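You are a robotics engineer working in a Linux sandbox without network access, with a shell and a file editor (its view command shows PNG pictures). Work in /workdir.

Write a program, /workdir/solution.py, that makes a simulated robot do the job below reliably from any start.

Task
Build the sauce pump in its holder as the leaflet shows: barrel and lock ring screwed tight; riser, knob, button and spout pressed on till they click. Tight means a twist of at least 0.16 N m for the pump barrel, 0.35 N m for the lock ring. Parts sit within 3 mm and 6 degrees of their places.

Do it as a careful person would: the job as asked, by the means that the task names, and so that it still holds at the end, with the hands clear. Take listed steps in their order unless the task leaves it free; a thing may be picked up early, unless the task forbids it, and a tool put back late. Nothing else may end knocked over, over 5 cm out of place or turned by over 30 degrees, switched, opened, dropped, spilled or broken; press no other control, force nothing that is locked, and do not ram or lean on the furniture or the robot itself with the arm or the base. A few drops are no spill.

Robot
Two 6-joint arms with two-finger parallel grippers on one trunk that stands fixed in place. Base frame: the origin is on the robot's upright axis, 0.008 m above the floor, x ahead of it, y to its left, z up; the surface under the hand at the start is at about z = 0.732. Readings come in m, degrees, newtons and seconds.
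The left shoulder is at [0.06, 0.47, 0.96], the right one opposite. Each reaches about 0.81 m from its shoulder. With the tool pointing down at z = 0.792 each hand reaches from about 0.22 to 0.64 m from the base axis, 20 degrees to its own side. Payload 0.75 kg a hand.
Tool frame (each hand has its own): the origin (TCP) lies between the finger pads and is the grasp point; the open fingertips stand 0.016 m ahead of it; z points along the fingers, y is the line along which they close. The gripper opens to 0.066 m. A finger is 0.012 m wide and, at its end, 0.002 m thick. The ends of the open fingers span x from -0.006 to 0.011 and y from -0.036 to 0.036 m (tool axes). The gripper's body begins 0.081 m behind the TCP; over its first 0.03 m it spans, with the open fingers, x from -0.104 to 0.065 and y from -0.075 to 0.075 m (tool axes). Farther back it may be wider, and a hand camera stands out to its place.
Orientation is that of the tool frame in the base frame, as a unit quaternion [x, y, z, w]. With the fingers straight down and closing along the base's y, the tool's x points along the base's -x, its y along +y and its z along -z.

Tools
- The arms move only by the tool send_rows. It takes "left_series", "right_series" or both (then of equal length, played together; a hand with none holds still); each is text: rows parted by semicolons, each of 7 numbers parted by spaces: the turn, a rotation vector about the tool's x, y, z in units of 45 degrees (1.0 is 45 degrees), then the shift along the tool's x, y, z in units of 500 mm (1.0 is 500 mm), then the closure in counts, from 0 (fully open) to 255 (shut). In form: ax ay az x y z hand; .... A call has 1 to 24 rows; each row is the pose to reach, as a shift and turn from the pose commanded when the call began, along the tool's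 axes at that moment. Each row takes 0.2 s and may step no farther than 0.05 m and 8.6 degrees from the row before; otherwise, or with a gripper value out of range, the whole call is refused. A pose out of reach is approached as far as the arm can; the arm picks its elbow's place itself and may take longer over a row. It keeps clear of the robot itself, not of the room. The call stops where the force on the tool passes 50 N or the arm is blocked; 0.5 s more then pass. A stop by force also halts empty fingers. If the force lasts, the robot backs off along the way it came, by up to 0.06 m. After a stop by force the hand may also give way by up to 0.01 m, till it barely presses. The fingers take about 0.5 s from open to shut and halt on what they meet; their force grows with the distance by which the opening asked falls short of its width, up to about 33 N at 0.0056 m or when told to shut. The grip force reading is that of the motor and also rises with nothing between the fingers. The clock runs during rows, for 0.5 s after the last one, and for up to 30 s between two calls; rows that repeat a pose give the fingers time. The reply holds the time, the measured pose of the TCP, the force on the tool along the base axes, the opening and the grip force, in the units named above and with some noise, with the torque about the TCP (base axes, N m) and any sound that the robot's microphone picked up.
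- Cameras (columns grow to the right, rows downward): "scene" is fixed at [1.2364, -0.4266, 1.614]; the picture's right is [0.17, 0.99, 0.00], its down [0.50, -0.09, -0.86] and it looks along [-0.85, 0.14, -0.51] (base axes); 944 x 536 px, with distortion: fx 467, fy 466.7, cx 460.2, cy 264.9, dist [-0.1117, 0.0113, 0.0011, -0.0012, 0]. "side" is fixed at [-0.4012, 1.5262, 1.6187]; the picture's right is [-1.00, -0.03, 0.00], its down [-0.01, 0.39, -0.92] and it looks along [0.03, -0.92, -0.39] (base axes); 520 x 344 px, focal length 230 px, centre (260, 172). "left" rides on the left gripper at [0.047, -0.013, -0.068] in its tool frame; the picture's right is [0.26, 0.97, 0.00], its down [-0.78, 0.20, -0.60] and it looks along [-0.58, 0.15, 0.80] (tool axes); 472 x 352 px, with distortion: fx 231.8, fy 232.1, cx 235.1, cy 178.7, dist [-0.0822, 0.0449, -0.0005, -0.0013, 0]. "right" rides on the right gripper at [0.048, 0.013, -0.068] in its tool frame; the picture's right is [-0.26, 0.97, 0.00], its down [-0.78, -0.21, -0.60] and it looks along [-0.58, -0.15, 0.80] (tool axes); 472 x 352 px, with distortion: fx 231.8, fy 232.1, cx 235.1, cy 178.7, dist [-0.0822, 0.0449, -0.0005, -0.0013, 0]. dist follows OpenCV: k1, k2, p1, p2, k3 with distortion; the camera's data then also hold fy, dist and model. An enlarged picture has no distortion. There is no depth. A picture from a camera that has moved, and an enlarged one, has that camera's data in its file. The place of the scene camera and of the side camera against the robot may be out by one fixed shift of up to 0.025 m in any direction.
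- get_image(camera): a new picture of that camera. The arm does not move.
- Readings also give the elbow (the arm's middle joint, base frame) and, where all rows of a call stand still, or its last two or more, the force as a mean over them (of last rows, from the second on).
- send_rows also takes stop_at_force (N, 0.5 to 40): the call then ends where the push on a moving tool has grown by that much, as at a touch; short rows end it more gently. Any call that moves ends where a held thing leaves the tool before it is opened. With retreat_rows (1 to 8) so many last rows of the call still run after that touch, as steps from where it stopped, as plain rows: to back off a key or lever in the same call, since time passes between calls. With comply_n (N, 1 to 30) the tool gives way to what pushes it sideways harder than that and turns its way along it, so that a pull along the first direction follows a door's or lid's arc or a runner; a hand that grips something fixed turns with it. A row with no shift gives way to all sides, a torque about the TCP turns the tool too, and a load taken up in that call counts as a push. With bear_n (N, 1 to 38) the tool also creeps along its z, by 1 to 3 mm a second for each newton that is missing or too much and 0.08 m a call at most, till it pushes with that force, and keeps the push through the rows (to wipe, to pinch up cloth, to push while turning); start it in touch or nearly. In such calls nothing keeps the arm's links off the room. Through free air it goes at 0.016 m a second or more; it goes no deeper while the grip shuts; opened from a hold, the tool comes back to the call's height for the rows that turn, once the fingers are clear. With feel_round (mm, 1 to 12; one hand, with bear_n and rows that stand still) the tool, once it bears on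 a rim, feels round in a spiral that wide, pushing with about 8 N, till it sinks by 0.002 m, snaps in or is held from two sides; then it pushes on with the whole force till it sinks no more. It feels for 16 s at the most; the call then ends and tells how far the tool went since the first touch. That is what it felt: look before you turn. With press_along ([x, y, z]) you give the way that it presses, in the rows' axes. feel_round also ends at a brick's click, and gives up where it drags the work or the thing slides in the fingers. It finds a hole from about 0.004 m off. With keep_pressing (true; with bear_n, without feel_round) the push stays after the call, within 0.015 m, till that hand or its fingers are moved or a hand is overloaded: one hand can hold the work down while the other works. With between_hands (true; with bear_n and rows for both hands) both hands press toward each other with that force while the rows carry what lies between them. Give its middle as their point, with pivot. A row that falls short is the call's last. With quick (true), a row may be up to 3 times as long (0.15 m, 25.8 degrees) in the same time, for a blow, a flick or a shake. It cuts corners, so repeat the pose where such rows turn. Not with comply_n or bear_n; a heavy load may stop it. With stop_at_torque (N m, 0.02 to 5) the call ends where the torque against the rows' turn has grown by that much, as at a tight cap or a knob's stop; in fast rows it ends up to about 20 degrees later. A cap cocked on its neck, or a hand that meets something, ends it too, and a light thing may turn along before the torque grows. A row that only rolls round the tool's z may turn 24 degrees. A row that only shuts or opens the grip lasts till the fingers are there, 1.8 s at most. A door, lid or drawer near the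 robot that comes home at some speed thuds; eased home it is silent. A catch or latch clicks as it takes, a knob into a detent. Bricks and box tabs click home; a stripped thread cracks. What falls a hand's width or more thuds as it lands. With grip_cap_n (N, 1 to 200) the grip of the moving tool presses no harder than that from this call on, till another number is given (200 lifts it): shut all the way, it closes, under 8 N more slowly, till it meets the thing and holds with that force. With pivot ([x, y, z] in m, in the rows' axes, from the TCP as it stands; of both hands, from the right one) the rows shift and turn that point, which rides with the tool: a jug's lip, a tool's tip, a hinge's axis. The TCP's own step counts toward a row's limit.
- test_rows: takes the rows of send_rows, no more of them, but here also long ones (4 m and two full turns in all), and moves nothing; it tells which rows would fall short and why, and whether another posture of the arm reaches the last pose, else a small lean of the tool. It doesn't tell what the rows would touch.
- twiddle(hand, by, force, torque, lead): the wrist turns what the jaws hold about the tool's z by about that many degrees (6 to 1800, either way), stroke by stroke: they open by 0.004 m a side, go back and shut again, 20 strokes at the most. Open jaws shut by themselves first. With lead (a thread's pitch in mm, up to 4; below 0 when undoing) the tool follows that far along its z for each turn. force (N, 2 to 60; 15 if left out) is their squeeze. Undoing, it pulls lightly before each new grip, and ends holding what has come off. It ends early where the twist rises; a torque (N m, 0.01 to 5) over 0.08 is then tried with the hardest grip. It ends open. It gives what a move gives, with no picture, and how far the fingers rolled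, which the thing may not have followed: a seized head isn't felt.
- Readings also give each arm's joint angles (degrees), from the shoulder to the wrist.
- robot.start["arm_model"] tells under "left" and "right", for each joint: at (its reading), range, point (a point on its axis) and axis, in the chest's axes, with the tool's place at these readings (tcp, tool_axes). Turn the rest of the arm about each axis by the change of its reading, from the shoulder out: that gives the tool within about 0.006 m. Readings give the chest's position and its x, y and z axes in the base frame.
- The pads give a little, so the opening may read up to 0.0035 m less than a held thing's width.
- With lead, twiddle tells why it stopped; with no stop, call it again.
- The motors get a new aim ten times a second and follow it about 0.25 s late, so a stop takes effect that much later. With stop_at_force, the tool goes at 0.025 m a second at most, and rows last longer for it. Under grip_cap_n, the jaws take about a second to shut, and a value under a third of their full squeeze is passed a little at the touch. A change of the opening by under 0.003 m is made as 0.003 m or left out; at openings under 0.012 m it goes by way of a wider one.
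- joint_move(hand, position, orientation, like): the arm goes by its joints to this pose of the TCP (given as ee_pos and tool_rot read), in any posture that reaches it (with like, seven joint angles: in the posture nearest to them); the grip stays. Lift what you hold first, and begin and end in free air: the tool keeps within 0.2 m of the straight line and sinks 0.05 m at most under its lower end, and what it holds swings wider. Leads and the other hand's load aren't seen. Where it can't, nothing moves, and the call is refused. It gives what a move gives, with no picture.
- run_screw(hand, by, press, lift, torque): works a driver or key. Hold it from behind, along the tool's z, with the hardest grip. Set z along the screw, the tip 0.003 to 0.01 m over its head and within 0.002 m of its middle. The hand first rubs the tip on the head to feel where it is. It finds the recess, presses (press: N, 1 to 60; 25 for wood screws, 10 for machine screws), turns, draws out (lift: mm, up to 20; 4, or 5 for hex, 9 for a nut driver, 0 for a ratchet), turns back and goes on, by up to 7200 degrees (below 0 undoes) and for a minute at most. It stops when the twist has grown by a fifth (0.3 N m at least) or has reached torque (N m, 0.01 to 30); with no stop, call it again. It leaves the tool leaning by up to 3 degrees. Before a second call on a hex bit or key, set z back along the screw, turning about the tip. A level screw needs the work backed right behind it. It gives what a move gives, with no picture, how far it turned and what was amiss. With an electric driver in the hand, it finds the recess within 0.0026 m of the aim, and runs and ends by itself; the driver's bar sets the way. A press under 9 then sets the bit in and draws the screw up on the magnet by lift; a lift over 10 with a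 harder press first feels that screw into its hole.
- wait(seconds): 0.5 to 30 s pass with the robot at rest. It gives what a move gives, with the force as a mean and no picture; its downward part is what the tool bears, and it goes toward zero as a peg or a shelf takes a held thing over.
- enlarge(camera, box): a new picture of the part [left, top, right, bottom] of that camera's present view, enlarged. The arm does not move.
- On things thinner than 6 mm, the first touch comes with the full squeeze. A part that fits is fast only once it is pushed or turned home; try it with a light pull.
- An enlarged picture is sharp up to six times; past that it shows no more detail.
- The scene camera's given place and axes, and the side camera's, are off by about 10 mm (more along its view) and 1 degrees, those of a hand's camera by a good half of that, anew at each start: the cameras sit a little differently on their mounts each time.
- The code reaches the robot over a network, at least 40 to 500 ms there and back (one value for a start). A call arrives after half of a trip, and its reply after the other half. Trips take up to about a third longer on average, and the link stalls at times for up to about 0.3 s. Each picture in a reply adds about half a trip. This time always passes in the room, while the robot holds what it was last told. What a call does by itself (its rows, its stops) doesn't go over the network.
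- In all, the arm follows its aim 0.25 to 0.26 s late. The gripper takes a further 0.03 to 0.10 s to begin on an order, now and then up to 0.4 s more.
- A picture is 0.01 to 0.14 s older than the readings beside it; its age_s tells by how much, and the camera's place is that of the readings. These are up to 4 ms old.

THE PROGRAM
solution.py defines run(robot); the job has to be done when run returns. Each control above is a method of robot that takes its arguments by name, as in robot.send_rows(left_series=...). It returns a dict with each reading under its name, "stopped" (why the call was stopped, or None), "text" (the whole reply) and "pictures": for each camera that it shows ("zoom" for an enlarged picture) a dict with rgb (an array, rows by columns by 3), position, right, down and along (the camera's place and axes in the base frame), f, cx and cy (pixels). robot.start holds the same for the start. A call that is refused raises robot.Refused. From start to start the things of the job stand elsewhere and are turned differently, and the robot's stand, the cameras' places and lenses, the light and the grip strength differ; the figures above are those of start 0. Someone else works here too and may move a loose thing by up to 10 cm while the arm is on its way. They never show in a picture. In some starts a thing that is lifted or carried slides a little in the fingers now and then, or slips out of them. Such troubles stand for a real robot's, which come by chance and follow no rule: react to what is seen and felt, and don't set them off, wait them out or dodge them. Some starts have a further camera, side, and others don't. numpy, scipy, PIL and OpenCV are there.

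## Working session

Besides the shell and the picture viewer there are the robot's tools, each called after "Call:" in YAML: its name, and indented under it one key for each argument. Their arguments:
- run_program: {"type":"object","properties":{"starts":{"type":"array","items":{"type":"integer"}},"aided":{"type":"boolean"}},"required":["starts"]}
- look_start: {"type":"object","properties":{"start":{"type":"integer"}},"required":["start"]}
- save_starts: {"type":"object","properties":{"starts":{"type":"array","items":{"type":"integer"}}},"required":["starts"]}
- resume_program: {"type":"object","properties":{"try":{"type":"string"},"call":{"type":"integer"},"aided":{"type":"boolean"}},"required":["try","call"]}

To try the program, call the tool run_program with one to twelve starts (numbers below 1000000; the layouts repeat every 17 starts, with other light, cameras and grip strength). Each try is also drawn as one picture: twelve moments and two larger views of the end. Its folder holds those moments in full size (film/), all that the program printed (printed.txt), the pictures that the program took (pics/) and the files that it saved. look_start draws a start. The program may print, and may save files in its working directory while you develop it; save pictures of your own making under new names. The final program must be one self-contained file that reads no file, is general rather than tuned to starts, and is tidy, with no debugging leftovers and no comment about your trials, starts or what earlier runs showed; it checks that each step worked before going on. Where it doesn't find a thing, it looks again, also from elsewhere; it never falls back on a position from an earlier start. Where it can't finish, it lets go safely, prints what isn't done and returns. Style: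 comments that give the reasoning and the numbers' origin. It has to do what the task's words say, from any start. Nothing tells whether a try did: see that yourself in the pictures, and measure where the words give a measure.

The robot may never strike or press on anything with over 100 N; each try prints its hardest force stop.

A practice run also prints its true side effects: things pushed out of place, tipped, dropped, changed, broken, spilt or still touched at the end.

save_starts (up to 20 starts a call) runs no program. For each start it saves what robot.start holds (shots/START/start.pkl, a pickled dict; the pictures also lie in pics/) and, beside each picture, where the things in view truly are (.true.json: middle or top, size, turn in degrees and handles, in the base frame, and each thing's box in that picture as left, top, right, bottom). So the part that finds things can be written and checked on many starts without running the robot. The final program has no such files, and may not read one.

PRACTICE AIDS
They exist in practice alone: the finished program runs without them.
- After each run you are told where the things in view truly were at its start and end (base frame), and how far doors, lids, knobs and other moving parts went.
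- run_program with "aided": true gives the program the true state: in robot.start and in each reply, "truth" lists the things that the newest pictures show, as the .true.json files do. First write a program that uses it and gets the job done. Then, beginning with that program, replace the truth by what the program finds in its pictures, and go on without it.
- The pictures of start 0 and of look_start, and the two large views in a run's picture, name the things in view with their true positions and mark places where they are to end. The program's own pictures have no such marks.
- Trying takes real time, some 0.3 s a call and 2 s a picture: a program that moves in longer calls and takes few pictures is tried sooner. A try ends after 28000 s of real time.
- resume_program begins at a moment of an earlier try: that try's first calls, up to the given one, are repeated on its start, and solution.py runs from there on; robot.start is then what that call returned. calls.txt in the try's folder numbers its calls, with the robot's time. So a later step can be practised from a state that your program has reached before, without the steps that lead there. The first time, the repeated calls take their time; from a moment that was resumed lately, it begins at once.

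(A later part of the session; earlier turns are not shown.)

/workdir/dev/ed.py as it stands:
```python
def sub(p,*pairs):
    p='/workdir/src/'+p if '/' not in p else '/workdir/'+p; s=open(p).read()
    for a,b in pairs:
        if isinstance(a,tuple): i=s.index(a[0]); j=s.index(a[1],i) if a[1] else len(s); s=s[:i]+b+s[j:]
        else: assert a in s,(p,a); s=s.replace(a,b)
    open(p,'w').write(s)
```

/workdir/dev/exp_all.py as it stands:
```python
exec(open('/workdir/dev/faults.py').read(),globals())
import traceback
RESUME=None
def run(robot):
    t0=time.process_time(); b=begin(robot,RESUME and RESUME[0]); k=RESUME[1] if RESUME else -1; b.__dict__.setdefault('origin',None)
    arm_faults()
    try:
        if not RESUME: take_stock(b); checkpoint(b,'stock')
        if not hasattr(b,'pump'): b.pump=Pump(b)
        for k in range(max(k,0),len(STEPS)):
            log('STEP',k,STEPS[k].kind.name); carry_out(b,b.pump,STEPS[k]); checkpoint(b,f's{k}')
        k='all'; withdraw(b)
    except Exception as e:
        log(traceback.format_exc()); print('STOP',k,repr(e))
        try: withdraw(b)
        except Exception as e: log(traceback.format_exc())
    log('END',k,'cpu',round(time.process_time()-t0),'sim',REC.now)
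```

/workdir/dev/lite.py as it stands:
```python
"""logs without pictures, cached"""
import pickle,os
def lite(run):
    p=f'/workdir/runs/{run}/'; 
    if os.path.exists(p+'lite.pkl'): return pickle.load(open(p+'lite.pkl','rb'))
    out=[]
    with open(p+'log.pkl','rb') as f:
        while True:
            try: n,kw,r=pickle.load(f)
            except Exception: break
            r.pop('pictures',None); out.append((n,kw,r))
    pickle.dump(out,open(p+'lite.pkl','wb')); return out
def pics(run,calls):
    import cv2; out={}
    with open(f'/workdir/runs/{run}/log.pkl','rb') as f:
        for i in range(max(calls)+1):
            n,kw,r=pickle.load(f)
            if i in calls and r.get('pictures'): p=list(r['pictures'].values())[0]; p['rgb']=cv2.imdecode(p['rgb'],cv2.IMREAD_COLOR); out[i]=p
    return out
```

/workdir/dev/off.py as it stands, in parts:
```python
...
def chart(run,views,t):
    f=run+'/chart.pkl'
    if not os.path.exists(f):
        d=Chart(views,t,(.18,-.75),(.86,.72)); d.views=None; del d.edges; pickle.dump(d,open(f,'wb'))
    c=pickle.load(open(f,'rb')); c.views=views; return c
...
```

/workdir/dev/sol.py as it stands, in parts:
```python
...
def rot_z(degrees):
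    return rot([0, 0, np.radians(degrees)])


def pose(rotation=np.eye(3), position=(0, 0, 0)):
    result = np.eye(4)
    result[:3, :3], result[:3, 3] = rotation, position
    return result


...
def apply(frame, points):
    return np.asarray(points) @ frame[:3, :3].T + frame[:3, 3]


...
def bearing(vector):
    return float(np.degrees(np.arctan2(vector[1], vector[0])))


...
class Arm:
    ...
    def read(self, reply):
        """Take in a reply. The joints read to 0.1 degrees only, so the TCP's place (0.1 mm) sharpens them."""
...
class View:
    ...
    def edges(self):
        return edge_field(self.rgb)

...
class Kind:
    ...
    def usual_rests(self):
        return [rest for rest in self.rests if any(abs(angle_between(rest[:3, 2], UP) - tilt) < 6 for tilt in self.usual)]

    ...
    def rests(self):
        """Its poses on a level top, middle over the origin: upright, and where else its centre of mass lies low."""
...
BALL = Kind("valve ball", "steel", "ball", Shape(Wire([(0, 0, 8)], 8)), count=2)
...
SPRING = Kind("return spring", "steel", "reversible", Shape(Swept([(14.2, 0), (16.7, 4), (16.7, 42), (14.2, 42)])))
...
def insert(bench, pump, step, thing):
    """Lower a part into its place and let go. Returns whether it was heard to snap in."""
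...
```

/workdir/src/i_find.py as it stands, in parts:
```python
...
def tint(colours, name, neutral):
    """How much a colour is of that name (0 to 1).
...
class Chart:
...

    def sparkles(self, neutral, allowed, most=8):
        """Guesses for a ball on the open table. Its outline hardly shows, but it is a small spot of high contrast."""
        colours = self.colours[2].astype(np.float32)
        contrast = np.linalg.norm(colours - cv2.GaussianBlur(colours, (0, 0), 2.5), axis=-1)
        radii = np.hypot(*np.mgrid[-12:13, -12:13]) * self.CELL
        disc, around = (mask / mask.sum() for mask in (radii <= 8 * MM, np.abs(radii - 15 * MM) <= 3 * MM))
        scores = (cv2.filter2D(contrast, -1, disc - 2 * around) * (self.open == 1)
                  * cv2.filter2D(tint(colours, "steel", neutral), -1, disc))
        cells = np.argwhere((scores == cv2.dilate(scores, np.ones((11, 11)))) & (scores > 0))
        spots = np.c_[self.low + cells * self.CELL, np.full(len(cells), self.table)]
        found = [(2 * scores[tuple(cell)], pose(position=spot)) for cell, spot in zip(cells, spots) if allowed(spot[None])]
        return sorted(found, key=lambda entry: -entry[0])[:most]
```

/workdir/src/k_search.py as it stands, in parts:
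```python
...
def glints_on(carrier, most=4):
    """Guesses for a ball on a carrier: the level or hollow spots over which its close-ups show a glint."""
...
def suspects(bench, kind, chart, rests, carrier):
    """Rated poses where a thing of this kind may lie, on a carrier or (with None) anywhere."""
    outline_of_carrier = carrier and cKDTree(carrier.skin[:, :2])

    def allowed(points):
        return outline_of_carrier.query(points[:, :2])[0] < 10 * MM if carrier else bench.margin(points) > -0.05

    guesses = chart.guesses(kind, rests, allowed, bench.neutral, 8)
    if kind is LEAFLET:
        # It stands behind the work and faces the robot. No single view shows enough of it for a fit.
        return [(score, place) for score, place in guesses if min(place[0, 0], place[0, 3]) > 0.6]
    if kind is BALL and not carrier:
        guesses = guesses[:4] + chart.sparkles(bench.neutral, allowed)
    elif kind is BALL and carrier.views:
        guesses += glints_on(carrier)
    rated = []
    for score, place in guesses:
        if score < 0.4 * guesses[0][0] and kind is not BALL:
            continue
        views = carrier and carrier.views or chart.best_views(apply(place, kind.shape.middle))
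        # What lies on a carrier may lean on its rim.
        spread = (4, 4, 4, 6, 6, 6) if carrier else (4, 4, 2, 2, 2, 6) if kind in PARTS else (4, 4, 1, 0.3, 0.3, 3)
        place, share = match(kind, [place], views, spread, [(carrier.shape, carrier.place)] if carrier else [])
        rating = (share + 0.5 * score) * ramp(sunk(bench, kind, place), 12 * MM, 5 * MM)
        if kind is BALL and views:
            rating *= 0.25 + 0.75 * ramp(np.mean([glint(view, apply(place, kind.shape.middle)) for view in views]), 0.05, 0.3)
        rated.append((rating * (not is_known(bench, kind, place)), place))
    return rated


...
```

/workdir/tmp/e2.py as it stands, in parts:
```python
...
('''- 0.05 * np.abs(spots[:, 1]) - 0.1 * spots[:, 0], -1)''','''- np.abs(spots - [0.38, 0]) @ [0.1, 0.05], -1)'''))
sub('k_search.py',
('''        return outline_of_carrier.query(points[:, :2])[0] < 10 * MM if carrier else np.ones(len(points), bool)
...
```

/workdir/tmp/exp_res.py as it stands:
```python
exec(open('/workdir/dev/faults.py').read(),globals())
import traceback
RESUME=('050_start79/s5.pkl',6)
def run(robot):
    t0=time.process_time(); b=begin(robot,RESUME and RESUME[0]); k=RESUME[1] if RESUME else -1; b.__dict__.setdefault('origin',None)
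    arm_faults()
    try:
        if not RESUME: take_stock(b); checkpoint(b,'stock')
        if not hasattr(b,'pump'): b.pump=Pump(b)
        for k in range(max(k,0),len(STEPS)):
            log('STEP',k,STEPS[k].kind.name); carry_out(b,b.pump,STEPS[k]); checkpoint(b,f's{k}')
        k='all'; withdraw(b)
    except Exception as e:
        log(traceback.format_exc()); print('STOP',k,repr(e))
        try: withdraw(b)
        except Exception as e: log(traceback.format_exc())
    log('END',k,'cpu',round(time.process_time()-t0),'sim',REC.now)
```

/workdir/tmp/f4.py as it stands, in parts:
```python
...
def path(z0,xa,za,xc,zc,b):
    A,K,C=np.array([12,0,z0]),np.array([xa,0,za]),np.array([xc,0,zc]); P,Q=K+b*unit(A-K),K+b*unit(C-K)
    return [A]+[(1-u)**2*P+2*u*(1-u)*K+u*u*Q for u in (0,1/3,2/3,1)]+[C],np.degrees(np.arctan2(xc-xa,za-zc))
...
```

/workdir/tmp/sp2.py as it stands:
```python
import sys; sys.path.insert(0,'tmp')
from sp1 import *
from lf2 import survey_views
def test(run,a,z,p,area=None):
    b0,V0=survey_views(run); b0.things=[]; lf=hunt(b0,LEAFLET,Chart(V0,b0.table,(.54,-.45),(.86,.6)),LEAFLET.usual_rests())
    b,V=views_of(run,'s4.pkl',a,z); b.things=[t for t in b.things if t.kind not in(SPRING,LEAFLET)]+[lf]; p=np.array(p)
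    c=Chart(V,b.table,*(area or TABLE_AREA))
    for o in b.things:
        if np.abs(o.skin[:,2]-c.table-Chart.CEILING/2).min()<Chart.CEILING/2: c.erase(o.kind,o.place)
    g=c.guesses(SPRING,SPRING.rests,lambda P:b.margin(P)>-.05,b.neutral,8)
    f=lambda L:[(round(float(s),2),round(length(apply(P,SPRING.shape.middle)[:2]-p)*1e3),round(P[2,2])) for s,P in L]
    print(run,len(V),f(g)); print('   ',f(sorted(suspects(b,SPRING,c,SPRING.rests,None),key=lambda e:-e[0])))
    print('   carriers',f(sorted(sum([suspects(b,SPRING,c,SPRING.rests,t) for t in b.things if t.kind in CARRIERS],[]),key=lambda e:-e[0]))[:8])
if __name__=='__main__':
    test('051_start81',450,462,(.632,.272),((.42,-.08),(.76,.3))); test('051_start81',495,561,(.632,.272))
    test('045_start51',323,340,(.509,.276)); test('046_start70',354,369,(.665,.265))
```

View /workdir/tmp/a.png

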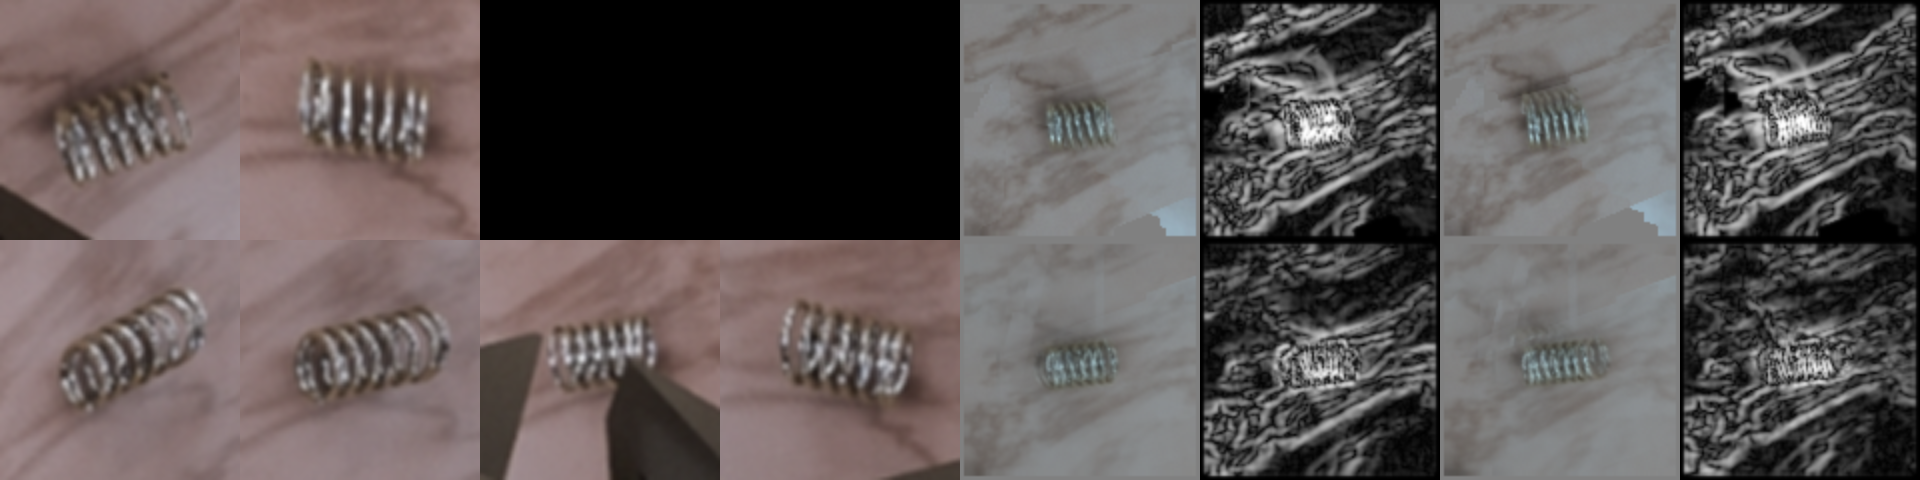

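```bash
cd /workdir && export OMP_NUM_THREADS=1 && sed -n 1,100p src/f_parts.py
```

```text
# ---------------------------------------------------------------- the parts
# Measured in close-ups. Each part's frame is at its foot, z up as it sits in the pump. The pump's own frame is the
# holder's: on the table under the barrel, x toward the riser.

SPAN = 66  # from the barrel's axis to the riser's
EGG = ((0, 0, 10), (SPAN, 0, 0))


def bore(radius, top, *floors, x=0):
    """A round cavity, open above; floors are (radius, height) from the deepest up."""
    steps = [corner for (r, z), (_, above) in zip(floors, floors[1:]) for corner in ((r, z), (r, above))]
    return Swept([(0, floors[0][1]), *steps, floors[-1], (radius, top), (radius, top + 2), (0, top + 2)], at=(x, 0, 0))


Bulk = namedtuple("Bulk", "centre mass")


class Kind:
    """A kind of thing. symmetry is "none", "round", "reversible" (round, with like ends) or "ball"."""

    def __init__(self, name, colour, symmetry, shape, usual=(0,), count=1):
        self.name, self.colour, self.symmetry, self.shape = name, colour, symmetry, shape
        self.usual, self.count = usual, count

    def apart(self, a, b):
        """How far the thing moves between two poses, leaving out turns that do not show."""
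        arm = self.shape.radius * (self.symmetry != "ball")
        marks = self.shape.middle + arm * np.array([[0, 0, 1], [0, 0, -1], [self.symmetry == "none", 0, 0]])
        return np.linalg.norm(apply(a, marks) - apply(b, marks), axis=1).max()

    def like(self, place, other=None):
        """The same pose, turned as near to another as its symmetry allows; by default so that its y lies level."""
        if self.symmetry == "none":
            return place
        axis = place[:3, 2]
        if other is None:
            axis = UP if self.symmetry == "ball" else -axis if self.symmetry == "reversible" and axis[2] < 0 else axis
            rotation = rot_z(bearing(axis)) @ rot_y(angle_between(axis, UP))
        elif self.symmetry == "ball":
            rotation = other[:3, :3]
        else:
            rotation = Rotation.align_vectors(axis, other[:3, 2])[0].as_matrix() @ other[:3, :3]
        return pose(rotation, apply(place, self.shape.middle) - rotation @ self.shape.middle)

    def headings(self, rest, step):
        """Turns about the upright, so many degrees apart, that make a difference to it in this rest."""
        return np.arange(0, 360, step if self.symmetry == "none" or abs(rest[2, 2]) < 0.99 else 360)

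    def rolls(self, place, most=36):
        """A pose and, for the spout, those rolled aside: its thin tube has too few lines to draw a fit round."""
        return [place @ pose(rot_z(roll)) for roll in sorted(range(-most, most + 1, 12), key=abs) if self is SPOUT or not roll]

    def lookalikes(self, place):
        """A pose and those that are easily taken for it: rolled, or end for end."""
        flipped = place @ turned(np.eye(4), rot([np.pi, 0, 0]), self.shape.middle)
        return self.rolls(place, 180) + [flipped] * (self in PARTS and self.symmetry in ("none", "round"))

    def usual_rests(self):
        return [rest for rest in self.rests if any(abs(angle_between(rest[:3, 2], UP) - tilt) < 6 for tilt in self.usual)]

    @cached_property
    def bulk(self):
        """Its centre of mass and its mass in kg, if it is of steel or of plastic."""
        low, high = self.shape.points.min(0), self.shape.points.max(0)
        cloud = np.random.default_rng(0).uniform(low, high, (20000, 3))
        inside = self.shape.depth(cloud) < 0
        return Bulk(cloud[inside].mean(0), inside.mean() * np.prod(high - low) * (7900 if self.colour == "steel" else 1300))

    def leanings(self, rest):
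        """Poses on the edge of its foot from which it safely falls back into this rest."""
        def tipped(heading, tilt):
            place = turned(rest, rot_z(heading) @ rot_y(tilt) @ rot_z(-heading), apply(rest, self.bulk.centre))
            return shifted(place, -apply(place, self.shape.points)[:, 2].min() * UP)

        found = []
        for heading in bearing(rest[:3, 0] if abs(rest[2, 0]) < 0.7 else rest[:3, 2]) + np.arange(0, 360, 90):
            rises = np.diff([apply(tipped(heading, tilt), self.bulk.centre)[2] for tilt in range(3, 49, 3)]) > 0.02 * MM
            tilt = 0.55 * (3 + 3 * np.argmin([*rises, False]))
            found += [tipped(heading, tilt)] if tilt > 12 else []
        return found

    @cached_property
    def rests(self):
        """Its poses on a level top, middle over the origin: upright, and where else its centre of mass lies low."""
        chance, points = np.random.default_rng(0), self.shape.points
        if self.symmetry == "none":
            ups = unit(np.vstack([np.unique(-ConvexHull(points).equations[:, :3].round(2), axis=0),
                                  chance.normal(size=(1500, 3))]))
        else:
            last = {"round": 180, "reversible": 90, "ball": 0}[self.symmetry]
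            ups = np.array([[np.sin(a), 0, np.cos(a)] for a in np.radians(range(last + 1))])
        heights = ups @ self.bulk.centre - (ups @ points.T).min(1)
        steady = np.where(ups @ ups.T > np.cos(np.radians(14)), heights, 1).argmin(1) == np.arange(len(ups))
        rests = []
        for up in [UP, *ups[steady & (heights < 2.5 * heights.min() + 6 * MM * (self.symmetry != "none")) & (ups[:, 2] < 0.95)]]:
            rotation = Rotation.align_vectors(UP, up)[0].as_matrix()
            rests.append(pose(rotation, -np.r_[(rotation @ self.shape.middle)[:2], (points @ up).min()]))
        return rests
```

```bash
cd /workdir && export OMP_NUM_THREADS=1 && cp -r src tmp/src_051b && cat > tmp/e1.py <<'E'
import sys; sys.path.insert(0,'dev')
from ed import *
s=open('src/i_find.py').read()
a=s.index('    def sparkles(')
s=s[:a]+'''    def sparkles(self, kind, allowed, neutral, most=8):
        """Guesses for a ball or a lying spring on the open table. Its outline hardly shows, but it is a spot of high contrast."""
        rest = kind.rests[-1]
        radius = apply(rest, kind.shape.middle)[2]
        layer = round(radius / self.LAYER)
        colours = self.colours[layer].astype(np.float32)
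        contrast = np.linalg.norm(colours - cv2.GaussianBlur(colours, (0, 0), 2.5), axis=-1)
        radii = np.hypot(*np.mgrid[-26:27, -26:27]) * self.CELL / radius
        disc, around = (mask / mask.sum() for mask in (radii <= 1, (radii >= 1.5) & (radii <= 2.25)))
        scores = (cv2.filter2D(contrast, -1, disc - 2 * around) * (self.open == 1)
                  * cv2.filter2D(tint(colours, "steel", neutral), -1, disc))
        # The spring's coils run across its axis.
        yaws = 90 - np.angle(cv2.filter2D(self.edges[layer], -1, disc) @ [1, 1j], deg=True) / 2 - bearing(rest[:3, 2])
        cells = np.nonzero((scores == cv2.dilate(scores, np.uint8(radii <= 1))) & (scores > 0))
        spots = np.c_[self.low + np.transpose(cells) * self.CELL, np.full(len(cells[0]), self.table)]
        found = [(2 * score, pose(rot_z(yaw), spot) @ rest)
                 for score, yaw, spot in zip(scores[cells], yaws[cells], spots) if allowed(spot[None])]
        return sorted(found, key=lambda entry: -entry[0])[:most]
'''
open('src/i_find.py','w').write(s)
sub('k_search.py',('''    if kind is BALL and not carrier:
        guesses = guesses[:4] + chart.sparkles(bench.neutral, allowed)
    elif kind is BALL and carrier.views:
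        guesses += glints_on(carrier)
    rated = []
    for score, place in guesses:
        if score < 0.4 * guesses[0][0] and kind is not BALL:
            continue
''','''    guesses = [(score, place) for score, place in guesses if score > 0.4 * guesses[0][0] or kind is BALL]
    if not carrier and (kind is BALL or kind is SPRING and len(rests) > 1):
        guesses = guesses[:4] + chart.sparkles(kind, allowed, bench.neutral)
    elif kind is BALL and carrier.views:
        guesses += glints_on(carrier)
    rated = []
    for score, place in guesses:
'''))
E
python3 tmp/e1.py; python3 dev/build.py >/dev/null; sed -i 's/g=c.guesses(SPRING,SPRING.rests,lambda P:b.margin(P)>-.05,b.neutral,8)/g=c.sparkles(SPRING,lambda P:b.margin(P)>-.05,b.neutral,8)/' tmp/sp2.py; python3 - <<'E'
import sys; sys.path.insert(0,'dev')
from off import *
print(apply(BALL.rests[-1],BALL.shape.middle),len(BALL.rests),len(SPRING.rests),apply(SPRING.rests[-1],SPRING.shape.middle), len(SPRING.usual_rests()))
E
time python3 tmp/sp2.py
```

```text
[0.    0.    0.008] 1 2 [0.         0.         0.01668532] 1
051_start81 5 [(0.26, 6, 0), (0.06, 289, 0), (0.04, 355, 0), (0.03, 227, 0), (0.03, 167, 0), (0.01, 183, 0), (0.01, 114, 0), (0.01, 221, 0)]
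    [(0.67, 7, 0), (0.61, 3, 0), (0.57, 6, 0), (0.57, 7, 0), (0.2, 304, 0), (0.19, 301, 0), (0.16, 226, 0), (0.14, 361, 0), (0.14, 233, 0), (0.13, 116, 0), (0.1, 185, 0), (0.01, 167, 0)]
   carriers [(0.23, 242, 0), (0.23, 245, 0), (0.19, 278, 0), (0.18, 270, 0), (0.16, 245, 0), (0.14, 280, 0), (0.11, 253, 0), (0.07, 324, 0)]
051_start81 32 [(0.17, 3, 0), (0.16, 254, 0), (0.09, 222, 0), (0.09, 273, 0), (0.07, 221, 0), (0.06, 208, 0), (0.06, 1070, 0), (0.05, 179, 0)]
    [(0.53, 4, 0), (0.23, 228, 0), (0.23, 250, 0), (0.23, 1049, 0), (0.22, 733, 0), (0.2, 729, 0), (0.19, 696, 0), (0.16, 1071, 0), (0.16, 272, 0), (0.15, 217, 0), (0.15, 234, 0), (0.14, 175, 0)]
   carriers [(0.23, 760, 1), (0.21, 506, 0), (0.21, 492, 0), (0.2, 494, 0), (0.2, 493, 0), (0.2, 504, 0), (0.2, 536, 0), (0.19, 490, 0)]
045_start51 5 [(0.33, 3, 0), (0.08, 381, 0), (0.07, 378, 0), (0.05, 146, 0), (0.02, 160, 0), (0.02, 270, 0), (0.02, 212, 0), (0.02, 380, 0)]
    [(0.66, 4, 0), (0.28, 78, 0), (0.28, 385, 0), (0.27, 72, 0), (0.26, 82, 0), (0.25, 103, 0), (0.19, 144, 0), (0.19, 391, 0), (0.17, 161, 0), (0.17, 285, 0), (0.15, 389, 0), (0.01, 212, 0)]
   carriers [(0.16, 378, 0), (0.16, 284, 0), (0.15, 234, 0), (0.14, 234, 0), (0.13, 390, 0), (0.13, 387, 0), (0.12, 381, 0), (0.12, 252, 0)]
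046_start70 5 [(0.35, 8, 0), (0.2, 349, 0), (0.19, 495, 0), (0.18, 472, 0), (0.18, 499, 0), (0.16, 382, 0), (0.15, 453, 0), (0.09, 517, 0)]
    [(0.68, 5, 0), (0.6, 5, 0), (0.57, 5, 0), (0.53, 4, 0), (0.24, 343, 0), (0.21, 377, 0), (0.2, 483, 0), (0.19, 218, 0), (0.18, 505, 0), (0.17, 448, 0), (0.09, 495, 0), (0.09, 499, 0)]
   carriers [(0.16, 324, 0), (0.16, 338, 0), (0.16, 394, 0), (0.15, 220, 0), (0.14, 192, 0), (0.13, 333, 0), (0.13, 213, 0), (0.13, 327, 1)]
real	1m26.135s
user	1m26.687s
sys	0m1.047s
```

```bash
cd /workdir && export OMP_NUM_THREADS=1 && cat dev/final.py && python3 dev/final.py && wc solution.py && grep -n "log(\|truth\|open(\|pickle" solution.py | head
```

```text
"""python3 dev/final.py: the sources less the development lines -> solution.py"""
import glob,re,ast,builtins,symtable
src=''.join(open(f).read() for f in sorted(glob.glob('/workdir/src/*.py')))
src=''.join(l for l in src.splitlines(True) if not re.match(r'\s*(if [^:]*: )?(log|trace|_tr\.append)\(',l))
top=symtable.symtable(src,'s','exec'); have={s.get_name() for s in top.get_symbols() if s.is_assigned() or s.is_imported() or s.is_namespace()}
used=set()
def walk(t):
    for s in t.get_symbols():
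        if s.is_referenced() and (s.is_global() or t is top): used.add(s.get_name())
    for c in t.get_children(): walk(c)
walk(top)
print('undefined',used-have-set(dir(builtins)),'unused',have-used-{'run'},'lines',src.count('\n'),'longest',max(map(len,src.splitlines())))
open('/workdir/solution.py','w').write(src)
undefined set() unused {'FINGER_SECTIONS'} lines 2594 longest 137
  2594  17863 136163 solution.py
485:    grey = np.log(grey.clip(30))
946:    light = np.log(sample(view.rgb, pixels).min(-1) + 25.0)
1170:            self.colours[cells] += np.log((flat[..., :3] + 8) / (bare + 8)) * weight[..., None]
```

```bash
cd /workdir && cat dev/judge.py; cat dev/go.sh; cat dev/build.py; ls dev
```

```text
"""dev/judge.py 045: last true pose of each part against its place (aided runs)"""
import sys,glob,os; sys.path.insert(0,'/workdir/dev')
import numpy as np
from lite import *
W={'valve block':[(28,22)],'valve ball':[(0,25),(66,25)],'pump barrel':[(0,77.5)],'riser pipe':[(66,81.5)],'return spring':[(0,49.5)],'piston':[(0,125)],'rod guide':[(0,130)],'pump lid':[(22,119)],'lock ring':[(0,126)],'portion ring':[(0,146.5),(0,155.5)],'pump knob':[(0,178.5)],'colour button':[(0,192.5)],'spout':[(87,136)]}
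for p in sorted(glob.glob(f'/workdir/runs/{sys.argv[1]}*')):
    run=os.path.basename(p); L=lite(run); last={}; snaps=0
    for n,k,r in L:
        snaps+='snap' in str(r.get('heard')); T={}
        for x in r.get('truth') or []: T.setdefault(x['name'],[]).append(x)
        last.update(T)
    tz=np.mean([x['foot_top_z'][0] for x in L[0][2]['truth'] if x['name'] in('valve block','piston','rod guide','lock ring','pump lid')])
    B=last['valve block'][0]; a=np.radians(B['yaw']); u=np.array([np.cos(a),np.sin(a),0]); o=np.r_[B['centre'][:2],tz]-.028*u; bad=[]
    for nm,ws in W.items():
        for x in last.get(nm,[]):
            e=min((np.array(x['centre'])-o-u*w[0]/1e3-[0,0,w[1]/1e3] for w in ws),key=np.linalg.norm)*1e3
            t=min(x['tilt'],180-x['tilt']) if nm in('return spring','portion ring') else 0 if 'ball' in nm else x['tilt']
            y=(x['yaw']-B['yaw']+180)%360-180 if nm in('spout','pump lid') else 0
            if np.linalg.norm(e)>2.6 or t>2 or abs(y)>3: bad.append(f'{nm} {e.round().astype(int).tolist()} t{t} y{y:.0f}')
    print(run,'snaps',snaps,bad[:4])
#!/bin/bash
# dev/go.sh            -> full run;  dev/go.sh 040_start17 s3 -> resume after checkpoint s3 (prints the call number)
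cd /workdir; rm -rf tmp/fault_taken; mkdir tmp/fault_taken; echo faults: $(cat tmp/faults.txt | tr '\n' '|')
if [ -z "$1" ]; then python3 dev/build.py dev/exp_all.py; exit; fi
n=$([ "$2" = stock ] && echo 0 || echo $(( ${2#s} + 1 )))
sed "s|^RESUME=None|RESUME=('$1/$2.pkl',$n)|" dev/exp_all.py > tmp/exp_res.py; python3 dev/build.py tmp/exp_res.py
grep "checkpoint $2$" runs/$1/log.txt
"""python3 dev/build.py [main file]: concatenates src/*.py (and an experiment's main) into solution.py and dev/sol.py"""
import sys,glob
src=''.join(open(f).read() for f in sorted(glob.glob('/workdir/src/*.py')))
src+='\n\nimport builtins\ndef log(*a): getattr(builtins,"LOG",print)(*a)\n'
open('/workdir/dev/sol.py','w').write(src)
if len(sys.argv)>1:
    src+=open('/workdir/dev/prelude.py').read()+open(sys.argv[1]).read()
open('/workdir/solution.py','w').write(src)
__pycache__
ba0.py
ba1.py
ba2.py
ba3.py
build.py
collect.py
dims.py
dims2.py
ed.py
exp_a.py
exp_all.py
exp_b.py
exp_c.py
exp_d.py
exp_lift.py
exp_looks.py
exp_model.py
exp_stock.py
exp_survey.py
f.sh
faults.py
final.py
go.sh
hts.py
hx.py
judge.py
kin.py
lite.py
mv.py
mv9.py
off.py
plan_survey.py
prelude.py
rec.py
replay.py
sol.py
sum.sh
tune.py
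util.py
```

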